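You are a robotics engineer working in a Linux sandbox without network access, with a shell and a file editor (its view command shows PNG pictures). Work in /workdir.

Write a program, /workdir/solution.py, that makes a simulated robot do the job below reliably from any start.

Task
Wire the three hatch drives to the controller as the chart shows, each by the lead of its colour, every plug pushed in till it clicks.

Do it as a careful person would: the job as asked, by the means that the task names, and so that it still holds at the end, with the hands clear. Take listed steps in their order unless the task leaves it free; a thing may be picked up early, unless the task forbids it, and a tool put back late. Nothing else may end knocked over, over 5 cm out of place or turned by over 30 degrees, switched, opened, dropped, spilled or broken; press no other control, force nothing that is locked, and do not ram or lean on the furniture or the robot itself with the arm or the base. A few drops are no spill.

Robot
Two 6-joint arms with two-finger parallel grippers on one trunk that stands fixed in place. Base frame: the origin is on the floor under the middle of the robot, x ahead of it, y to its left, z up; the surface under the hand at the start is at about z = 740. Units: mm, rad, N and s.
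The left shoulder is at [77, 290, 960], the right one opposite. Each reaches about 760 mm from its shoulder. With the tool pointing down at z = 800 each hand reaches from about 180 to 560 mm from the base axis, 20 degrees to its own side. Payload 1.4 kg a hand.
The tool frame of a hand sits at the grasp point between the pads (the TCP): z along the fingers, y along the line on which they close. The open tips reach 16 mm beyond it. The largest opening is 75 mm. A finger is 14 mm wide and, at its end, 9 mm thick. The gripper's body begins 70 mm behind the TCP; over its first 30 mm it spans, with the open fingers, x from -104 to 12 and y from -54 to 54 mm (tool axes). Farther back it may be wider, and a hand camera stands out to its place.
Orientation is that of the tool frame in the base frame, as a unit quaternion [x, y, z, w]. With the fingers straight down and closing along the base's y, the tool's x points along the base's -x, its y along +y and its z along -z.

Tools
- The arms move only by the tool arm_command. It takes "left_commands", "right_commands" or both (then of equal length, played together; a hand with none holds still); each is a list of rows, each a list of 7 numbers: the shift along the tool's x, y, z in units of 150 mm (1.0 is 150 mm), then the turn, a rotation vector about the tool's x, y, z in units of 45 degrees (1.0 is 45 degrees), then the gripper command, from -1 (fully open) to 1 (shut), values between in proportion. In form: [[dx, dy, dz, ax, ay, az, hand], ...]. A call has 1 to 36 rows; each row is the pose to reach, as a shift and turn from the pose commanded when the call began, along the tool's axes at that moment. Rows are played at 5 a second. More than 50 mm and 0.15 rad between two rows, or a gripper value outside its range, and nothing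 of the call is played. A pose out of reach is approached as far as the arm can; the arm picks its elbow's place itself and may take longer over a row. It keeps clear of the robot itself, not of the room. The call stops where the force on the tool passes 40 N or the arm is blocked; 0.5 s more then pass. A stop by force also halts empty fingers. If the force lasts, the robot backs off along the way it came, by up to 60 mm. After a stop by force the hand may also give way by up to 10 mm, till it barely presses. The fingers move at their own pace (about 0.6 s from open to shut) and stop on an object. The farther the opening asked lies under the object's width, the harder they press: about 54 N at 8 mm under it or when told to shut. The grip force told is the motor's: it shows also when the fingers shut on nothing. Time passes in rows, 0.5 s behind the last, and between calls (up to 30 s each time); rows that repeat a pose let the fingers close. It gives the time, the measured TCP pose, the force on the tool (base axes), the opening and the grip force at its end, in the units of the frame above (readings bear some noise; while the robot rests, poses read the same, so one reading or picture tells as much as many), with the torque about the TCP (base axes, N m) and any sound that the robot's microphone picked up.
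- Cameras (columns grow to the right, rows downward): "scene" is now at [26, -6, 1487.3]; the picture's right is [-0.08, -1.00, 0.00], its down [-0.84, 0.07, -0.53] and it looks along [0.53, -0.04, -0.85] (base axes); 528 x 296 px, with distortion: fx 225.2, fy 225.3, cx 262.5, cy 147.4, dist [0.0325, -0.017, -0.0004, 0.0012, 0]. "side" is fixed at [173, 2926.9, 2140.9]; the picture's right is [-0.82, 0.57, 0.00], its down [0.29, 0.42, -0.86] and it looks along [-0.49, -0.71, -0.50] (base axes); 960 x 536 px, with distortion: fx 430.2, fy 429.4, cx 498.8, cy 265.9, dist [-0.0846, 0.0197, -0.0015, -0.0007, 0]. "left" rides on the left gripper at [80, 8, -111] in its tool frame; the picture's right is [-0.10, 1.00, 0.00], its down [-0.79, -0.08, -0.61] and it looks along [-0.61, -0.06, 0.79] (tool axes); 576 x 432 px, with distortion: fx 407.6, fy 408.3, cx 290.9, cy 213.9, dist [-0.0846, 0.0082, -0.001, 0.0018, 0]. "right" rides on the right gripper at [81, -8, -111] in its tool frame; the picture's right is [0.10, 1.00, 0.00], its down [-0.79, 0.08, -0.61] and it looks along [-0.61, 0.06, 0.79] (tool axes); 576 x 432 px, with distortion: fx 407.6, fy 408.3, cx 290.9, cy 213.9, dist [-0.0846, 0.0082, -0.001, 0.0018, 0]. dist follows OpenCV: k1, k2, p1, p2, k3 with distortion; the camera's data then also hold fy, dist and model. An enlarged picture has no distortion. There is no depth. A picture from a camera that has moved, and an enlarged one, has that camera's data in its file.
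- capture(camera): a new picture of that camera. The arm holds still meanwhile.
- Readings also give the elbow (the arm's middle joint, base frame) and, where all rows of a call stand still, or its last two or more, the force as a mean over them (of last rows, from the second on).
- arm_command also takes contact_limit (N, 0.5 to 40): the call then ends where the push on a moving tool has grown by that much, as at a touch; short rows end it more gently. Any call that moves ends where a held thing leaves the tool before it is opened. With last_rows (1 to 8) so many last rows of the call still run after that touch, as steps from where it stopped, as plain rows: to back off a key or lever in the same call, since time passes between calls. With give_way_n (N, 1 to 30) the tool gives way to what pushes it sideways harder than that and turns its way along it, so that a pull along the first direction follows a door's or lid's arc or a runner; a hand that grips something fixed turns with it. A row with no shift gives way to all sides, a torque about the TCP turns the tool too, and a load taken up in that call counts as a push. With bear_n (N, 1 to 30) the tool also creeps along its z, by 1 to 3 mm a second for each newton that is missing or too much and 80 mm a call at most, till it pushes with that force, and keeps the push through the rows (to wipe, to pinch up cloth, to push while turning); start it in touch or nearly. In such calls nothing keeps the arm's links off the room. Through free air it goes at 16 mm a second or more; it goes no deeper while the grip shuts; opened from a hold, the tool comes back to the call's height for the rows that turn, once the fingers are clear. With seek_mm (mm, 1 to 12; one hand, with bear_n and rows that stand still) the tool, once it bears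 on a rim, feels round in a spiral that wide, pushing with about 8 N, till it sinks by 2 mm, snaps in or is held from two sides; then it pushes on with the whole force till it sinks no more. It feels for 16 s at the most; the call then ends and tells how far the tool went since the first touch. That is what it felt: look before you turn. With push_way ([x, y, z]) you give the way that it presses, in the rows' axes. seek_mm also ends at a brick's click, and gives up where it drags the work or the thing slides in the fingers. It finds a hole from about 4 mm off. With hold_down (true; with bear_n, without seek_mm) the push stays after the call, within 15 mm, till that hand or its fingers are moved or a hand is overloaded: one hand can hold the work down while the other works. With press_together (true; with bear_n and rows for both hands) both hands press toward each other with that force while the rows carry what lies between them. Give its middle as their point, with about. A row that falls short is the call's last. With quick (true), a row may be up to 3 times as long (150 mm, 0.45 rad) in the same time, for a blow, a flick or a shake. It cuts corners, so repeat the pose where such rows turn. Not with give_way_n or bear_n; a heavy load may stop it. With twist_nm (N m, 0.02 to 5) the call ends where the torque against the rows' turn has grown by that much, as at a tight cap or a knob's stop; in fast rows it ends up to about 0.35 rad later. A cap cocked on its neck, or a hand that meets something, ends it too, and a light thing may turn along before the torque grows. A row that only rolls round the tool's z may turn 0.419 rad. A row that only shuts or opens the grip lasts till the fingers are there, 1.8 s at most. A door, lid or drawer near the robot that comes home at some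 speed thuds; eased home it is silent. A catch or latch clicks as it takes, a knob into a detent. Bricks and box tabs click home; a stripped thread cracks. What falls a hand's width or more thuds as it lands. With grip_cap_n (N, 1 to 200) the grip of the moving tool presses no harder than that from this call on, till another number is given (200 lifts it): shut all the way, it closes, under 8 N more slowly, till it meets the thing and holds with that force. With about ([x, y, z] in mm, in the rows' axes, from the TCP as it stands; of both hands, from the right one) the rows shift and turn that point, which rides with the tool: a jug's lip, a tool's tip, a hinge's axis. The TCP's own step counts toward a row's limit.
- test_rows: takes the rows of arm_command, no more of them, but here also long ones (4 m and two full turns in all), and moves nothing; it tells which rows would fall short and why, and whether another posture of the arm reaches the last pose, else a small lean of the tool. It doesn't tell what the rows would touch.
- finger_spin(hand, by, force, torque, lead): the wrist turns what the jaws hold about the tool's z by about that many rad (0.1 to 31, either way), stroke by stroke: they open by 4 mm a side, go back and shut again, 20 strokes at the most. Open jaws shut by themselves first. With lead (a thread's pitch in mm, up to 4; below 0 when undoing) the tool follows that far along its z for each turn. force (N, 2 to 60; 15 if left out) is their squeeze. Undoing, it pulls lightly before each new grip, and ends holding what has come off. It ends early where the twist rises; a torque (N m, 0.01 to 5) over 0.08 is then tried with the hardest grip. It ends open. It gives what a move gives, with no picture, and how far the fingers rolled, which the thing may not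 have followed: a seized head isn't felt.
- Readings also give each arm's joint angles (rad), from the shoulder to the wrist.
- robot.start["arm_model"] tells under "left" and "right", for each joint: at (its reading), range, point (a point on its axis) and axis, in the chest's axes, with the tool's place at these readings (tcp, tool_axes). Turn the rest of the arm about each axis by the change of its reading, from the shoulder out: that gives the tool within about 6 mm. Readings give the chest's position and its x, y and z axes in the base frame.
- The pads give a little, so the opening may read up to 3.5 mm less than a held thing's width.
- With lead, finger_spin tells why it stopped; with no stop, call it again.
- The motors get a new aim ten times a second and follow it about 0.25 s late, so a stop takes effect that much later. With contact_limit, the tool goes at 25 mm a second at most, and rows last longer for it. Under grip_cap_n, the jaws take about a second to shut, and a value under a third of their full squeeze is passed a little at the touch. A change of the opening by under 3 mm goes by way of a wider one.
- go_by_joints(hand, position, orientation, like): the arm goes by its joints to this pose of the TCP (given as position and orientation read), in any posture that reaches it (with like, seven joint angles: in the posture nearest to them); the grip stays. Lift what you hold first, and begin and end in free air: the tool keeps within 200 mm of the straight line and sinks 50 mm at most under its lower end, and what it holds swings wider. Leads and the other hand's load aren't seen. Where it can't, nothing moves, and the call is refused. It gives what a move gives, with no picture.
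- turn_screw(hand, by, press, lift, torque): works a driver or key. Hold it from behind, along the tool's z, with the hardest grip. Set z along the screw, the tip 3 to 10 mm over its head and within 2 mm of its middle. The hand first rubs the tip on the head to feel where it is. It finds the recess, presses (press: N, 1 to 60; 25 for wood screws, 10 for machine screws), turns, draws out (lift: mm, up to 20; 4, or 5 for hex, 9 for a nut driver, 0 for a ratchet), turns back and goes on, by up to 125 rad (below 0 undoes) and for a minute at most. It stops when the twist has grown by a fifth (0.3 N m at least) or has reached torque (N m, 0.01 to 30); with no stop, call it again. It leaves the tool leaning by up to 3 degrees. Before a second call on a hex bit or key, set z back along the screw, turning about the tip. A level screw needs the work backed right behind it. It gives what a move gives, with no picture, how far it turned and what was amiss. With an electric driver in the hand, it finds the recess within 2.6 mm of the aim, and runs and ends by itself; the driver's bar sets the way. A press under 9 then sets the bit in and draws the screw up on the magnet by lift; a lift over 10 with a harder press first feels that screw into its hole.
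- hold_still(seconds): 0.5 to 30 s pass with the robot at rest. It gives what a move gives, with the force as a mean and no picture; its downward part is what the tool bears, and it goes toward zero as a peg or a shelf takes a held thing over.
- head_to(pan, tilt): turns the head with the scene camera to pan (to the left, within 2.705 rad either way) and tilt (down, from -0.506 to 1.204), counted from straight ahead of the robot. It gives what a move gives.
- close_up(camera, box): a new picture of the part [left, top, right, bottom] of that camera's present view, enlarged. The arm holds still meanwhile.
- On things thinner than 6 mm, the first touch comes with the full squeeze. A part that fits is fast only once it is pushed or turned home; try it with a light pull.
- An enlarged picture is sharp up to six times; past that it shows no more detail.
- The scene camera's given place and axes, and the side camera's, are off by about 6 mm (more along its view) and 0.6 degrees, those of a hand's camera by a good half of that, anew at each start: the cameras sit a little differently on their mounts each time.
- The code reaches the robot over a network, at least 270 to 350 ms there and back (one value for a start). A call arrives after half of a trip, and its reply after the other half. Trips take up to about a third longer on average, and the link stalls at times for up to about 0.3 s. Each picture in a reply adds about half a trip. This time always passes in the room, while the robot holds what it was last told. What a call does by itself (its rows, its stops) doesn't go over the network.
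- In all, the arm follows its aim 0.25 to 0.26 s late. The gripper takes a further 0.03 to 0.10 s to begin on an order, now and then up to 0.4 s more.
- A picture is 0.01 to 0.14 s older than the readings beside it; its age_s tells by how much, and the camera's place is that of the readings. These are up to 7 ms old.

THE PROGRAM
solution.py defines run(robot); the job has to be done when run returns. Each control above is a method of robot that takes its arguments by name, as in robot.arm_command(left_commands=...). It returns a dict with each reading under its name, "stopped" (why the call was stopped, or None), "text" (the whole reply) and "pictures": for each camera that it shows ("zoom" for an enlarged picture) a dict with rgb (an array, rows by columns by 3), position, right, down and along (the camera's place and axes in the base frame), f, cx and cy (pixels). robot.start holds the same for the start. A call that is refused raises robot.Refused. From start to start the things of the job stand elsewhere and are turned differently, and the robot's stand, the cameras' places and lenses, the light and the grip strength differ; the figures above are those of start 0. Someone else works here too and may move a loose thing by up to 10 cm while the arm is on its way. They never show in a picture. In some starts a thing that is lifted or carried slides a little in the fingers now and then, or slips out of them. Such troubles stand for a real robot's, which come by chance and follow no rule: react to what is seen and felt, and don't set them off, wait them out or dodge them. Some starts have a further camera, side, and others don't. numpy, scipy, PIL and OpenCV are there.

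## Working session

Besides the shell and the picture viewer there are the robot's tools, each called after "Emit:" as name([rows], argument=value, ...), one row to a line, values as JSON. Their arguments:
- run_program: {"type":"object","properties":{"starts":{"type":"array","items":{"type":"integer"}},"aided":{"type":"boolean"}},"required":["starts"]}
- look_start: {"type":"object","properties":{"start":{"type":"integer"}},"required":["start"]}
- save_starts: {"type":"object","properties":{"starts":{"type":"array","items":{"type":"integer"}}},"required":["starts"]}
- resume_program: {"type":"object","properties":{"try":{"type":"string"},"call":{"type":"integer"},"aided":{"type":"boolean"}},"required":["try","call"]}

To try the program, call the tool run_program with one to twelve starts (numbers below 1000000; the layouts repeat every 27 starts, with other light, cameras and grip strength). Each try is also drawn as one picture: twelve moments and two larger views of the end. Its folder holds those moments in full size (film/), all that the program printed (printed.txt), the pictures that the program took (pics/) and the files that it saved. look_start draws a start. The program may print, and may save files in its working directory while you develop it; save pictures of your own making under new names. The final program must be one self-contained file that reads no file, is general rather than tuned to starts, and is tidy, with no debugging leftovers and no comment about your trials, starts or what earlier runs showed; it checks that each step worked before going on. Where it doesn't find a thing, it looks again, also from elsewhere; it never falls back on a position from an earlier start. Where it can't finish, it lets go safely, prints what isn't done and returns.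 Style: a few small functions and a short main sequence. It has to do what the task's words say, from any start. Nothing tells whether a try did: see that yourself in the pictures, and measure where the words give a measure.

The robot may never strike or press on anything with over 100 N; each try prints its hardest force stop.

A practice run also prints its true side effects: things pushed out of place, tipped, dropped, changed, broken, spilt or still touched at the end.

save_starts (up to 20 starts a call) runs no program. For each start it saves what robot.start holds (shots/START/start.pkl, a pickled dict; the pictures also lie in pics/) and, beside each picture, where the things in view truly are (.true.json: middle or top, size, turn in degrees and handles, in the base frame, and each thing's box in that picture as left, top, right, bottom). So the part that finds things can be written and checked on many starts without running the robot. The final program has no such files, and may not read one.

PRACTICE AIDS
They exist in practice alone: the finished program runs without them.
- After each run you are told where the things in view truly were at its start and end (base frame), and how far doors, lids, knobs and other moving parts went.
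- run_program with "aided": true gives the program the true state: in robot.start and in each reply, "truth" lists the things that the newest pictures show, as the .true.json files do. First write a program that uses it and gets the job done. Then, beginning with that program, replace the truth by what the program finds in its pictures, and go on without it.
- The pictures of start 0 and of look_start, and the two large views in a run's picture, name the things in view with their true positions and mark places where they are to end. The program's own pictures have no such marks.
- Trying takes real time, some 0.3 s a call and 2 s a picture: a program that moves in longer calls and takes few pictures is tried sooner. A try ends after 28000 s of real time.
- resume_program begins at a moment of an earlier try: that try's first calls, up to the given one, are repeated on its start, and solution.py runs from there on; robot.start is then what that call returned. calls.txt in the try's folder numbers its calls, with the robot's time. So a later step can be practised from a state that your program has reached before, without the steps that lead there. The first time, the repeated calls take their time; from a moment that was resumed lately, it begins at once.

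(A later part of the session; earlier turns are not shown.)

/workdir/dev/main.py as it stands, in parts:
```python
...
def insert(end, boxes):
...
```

Emit:
run_program(starts=[0,4], aided=true)

```text
start 0: the program ran to its end; ended at 11394 s after 6914 calls; force stops 3, the hardest at 40 N; side effects: hatch lead red a on the floor; hatch lead red b on the floor; picture: runs/019_start0/film.png
truly, at the start (base frame, mm): red lead middle [342.0, -54.0, 743.0]; red plug middle [362.0, 249.0, 747.0], turned 169.0 degrees; red plug middle [316.0, -357.0, 747.0], turned -157.0 degrees; yellow lead middle [458.0, 101.0, 744.0]; yellow plug middle [377.0, 387.0, 747.0], turned 36.0 degrees; yellow plug middle [517.0, -192.0, 748.0], turned -86.0 degrees; blue lead middle [473.0, 86.0, 744.0]; blue plug middle [435.0, 380.0, 747.0], turned -47.0 degrees; blue plug middle [469.0, -198.0, 747.0], turned -85.0 degrees
truly, at the end (base frame, mm): red lead middle [373.0, 244.0, 4.0]; red plug middle [263.0, 314.0, 7.0], turned -58.0 degrees; yellow lead middle [434.0, 7.0, 754.0]; yellow plug middle [533.0, 234.0, 781.0], turned -11.0 degrees; yellow plug middle [533.0, -230.0, 781.0], turned -157.0 degrees; blue lead middle [381.0, 4.0, 748.0]; blue plug middle [381.0, 248.0, 747.0], turned -46.0 degrees; blue plug middle [435.0, -239.0, 747.0], turned -98.0 degrees
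ick
yellow plug for controller C: the plug needs a new grip
blue plug for controller A: the plug did not click
blue plug for controller A: the plug did not click
blue plug for controller A: the plug did not click
blue plug for controller A: the plug did not click
blue plug for controller A: the plug needs a new grip
blue plug for controller A: the plug did not click
blue plug for drive 3: the plug did not click
blue plug for drive 3: the plug did not click
blue plug for drive 3: the plug did not click
blue plug for drive 3: the plug did not click
blue plug for drive 3: the plug did not click
blue plug for drive 3: the plug did not click
red plug for drive 1: the plug was not found
red plug for drive 1: the plug was not found
red plug for drive 1: the plug was not found
red plug for drive 1: the plug was not found
red plug for drive 1: the plug was not found
red plug for drive 1: the plug was not found
red plug for controller B: the plug was not found
red plug for controller B: the plug was not found
red plug for controller B: the plug was not found
red plug for controller B: the plug was not found
red plug for controller B: the plug was not found
red plug for controller B: the plug was not found
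blue plug for controller A: the plug did not click
blue plug for controller A: the plug did not click
blue plug for controller A: the plug did not click
blue plug for controller A: the plug needs a new grip
blue plug for controller A: the fingers did not get down beside the plug
blue plug for controller A: the plug needs a new grip
blue plug for drive 3: the plug did not click
blue plug for drive 3: the plug did not click
blue plug for drive 3: the plug did not click
blue plug for drive 3: the plug did not click
blue plug for drive 3: the plug did not click
blue plug for drive 3: the plug did not click
red plug for drive 1: the plug was not found
red plug for drive 1: the plug was not found
red plug for drive 1: the plug was not found
red plug for drive 1: the plug was not found
red plug for drive 1: the plug was not found
red plug for drive 1: the plug was not found
red plug for controller B: the plug was not found
red plug for controller B: the plug was not found
red plug for controller B: the plug was not found
red plug for controller B: the plug was not found
red plug for controller B: the plug was not found
red plug for controller B: the plug was not found
Not done: blue lead to controller A, blue lead to drive 3, red lead to drive 1, red lead to controller B

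start 4: the program crashed; ended at 4812 s after 2983 calls; force stops 2, the hardest at 40 N; side effects: none; picture: runs/019_start4/film.png
truly, at the start (base frame, mm): red lead middle [283.0, -90.0, 743.0]; red plug middle [336.0, 209.0, 747.0], turned 162.0 degrees; red plug middle [225.0, -388.0, 747.0], turned -163.0 degrees; yellow lead middle [354.0, -112.0, 743.0]; yellow plug middle [412.0, 185.0, 747.0], turned -164.0 degrees; yellow plug middle [292.0, -406.0, 747.0], turned -122.0 degrees; blue lead middle [383.0, 21.0, 744.0]; blue plug middle [380.0, 316.0, 747.0], turned -76.0 degrees; blue plug middle [360.0, -257.0, 747.0], turned -60.0 degrees; wiring chart middle [709.0, -329.0, 873.0], turned -88.0 degrees
truly, at the end (base frame, mm): red lead middle [347.0, 65.0, 749.0]; red plug middle [431.0, 329.0, 782.0], turned 68.0 degrees; red plug middle [250.0, -176.0, 747.0], turned 45.0 degrees; yellow lead middle [314.0, -146.0, 743.0]; yellow plug middle [407.0, 137.0, 747.0], turned 69.0 degrees; yellow plug middle [312.0, -403.0, 747.0], turned -105.0 degrees; blue lead middle [361.0, 16.0, 743.0]; blue plug middle [310.0, 309.0, 747.0], turned -110.0 degrees; blue plug middle [349.0, -259.0, 747.0], turned -47.0 degrees; wiring chart middle [709.0, -329.0, 873.0], turned -88.0 degrees
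or controller C: the plug needs a new grip
yellow plug for controller C: the plug did not click
yellow plug for controller C: the plug did not click
yellow plug for controller C: the plug needs a new grip
yellow plug for controller C: the plug did not click
red plug for controller B: the plug did not click
Stopped: a move was refused: row 1 steps farther than a row can; nothing moved
Traceback (most recent call last):
  File "solution.py", line 431, in play
    self.readings.update(self.robot.arm_command(**{f"{self.side}_commands": rows}))
                         ~~~~~~~~~~~~~~~~~~~~~~^^^^^^^^^^^^^^^^^^^^^^^^^^^^^^^^^^^
  File "/workdir/dev/dbg.py", line 9, in f
    r=getattr(s._r,n)(**k); q=dict(r)
Refused: row 1 steps farther than a row can; nothing moved

The above exception was the direct cause of the following exception:

Traceback (most recent call last):
  File "/workdir/dev/dbg.py", line 52, in go
    try: run(Proxy(robot))
         ~~~^^^^^^^^^^^^^^
  File "solution.py", line 839, in run
    arm.park()
    ~~~~~~~~^^
  File "solution.py", line 491, in park
    self.travel(hand([280, self.sign * 380, 980]))
    ~~~~~~~~~~~^^^^^^^^^^^^^^^^^^^^^^^^^^^^^^^^^^^
  File "solution.py", line 465, in travel
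    self.rise()
    ~~~~~~~~~^^
  File "solution.py", line 461, in rise
    self.move(overhead(self.tool()), pace=15)
    ~~~~~~~~~^^^^^^^^^^^^^^^^^^^^^^^^^^^^^^^^
  File "solution.py", line 453, in move
    finished = self.glide(now + lead, goal + lead, pace)
  File "solution.py", line 443, in glide
    return all(self.play(poses[first:first + 35] + poses[first:first + 35][-1:]) for first in range(1, len(poses), 35))
  File "solution.py", line 443, in <genexpr>
    return all(self.play(poses[first:first + 35] + poses[first:first + 35][-1:]) for first in range(1, len(poses), 35))
               ~~~~~~~~~^^^^^^^^^^^^^^^^^^^^^^^^^^^^^^^^^^^^^^^^^^^^^^^^^^^^^^^^
  File "solution.py", line 433, in play
    raise Trouble(f"a move was refused: {refusal}") from refusal
<run_path>.Trouble: a move was refused: row 1 steps farther than a row can; nothing moved
```

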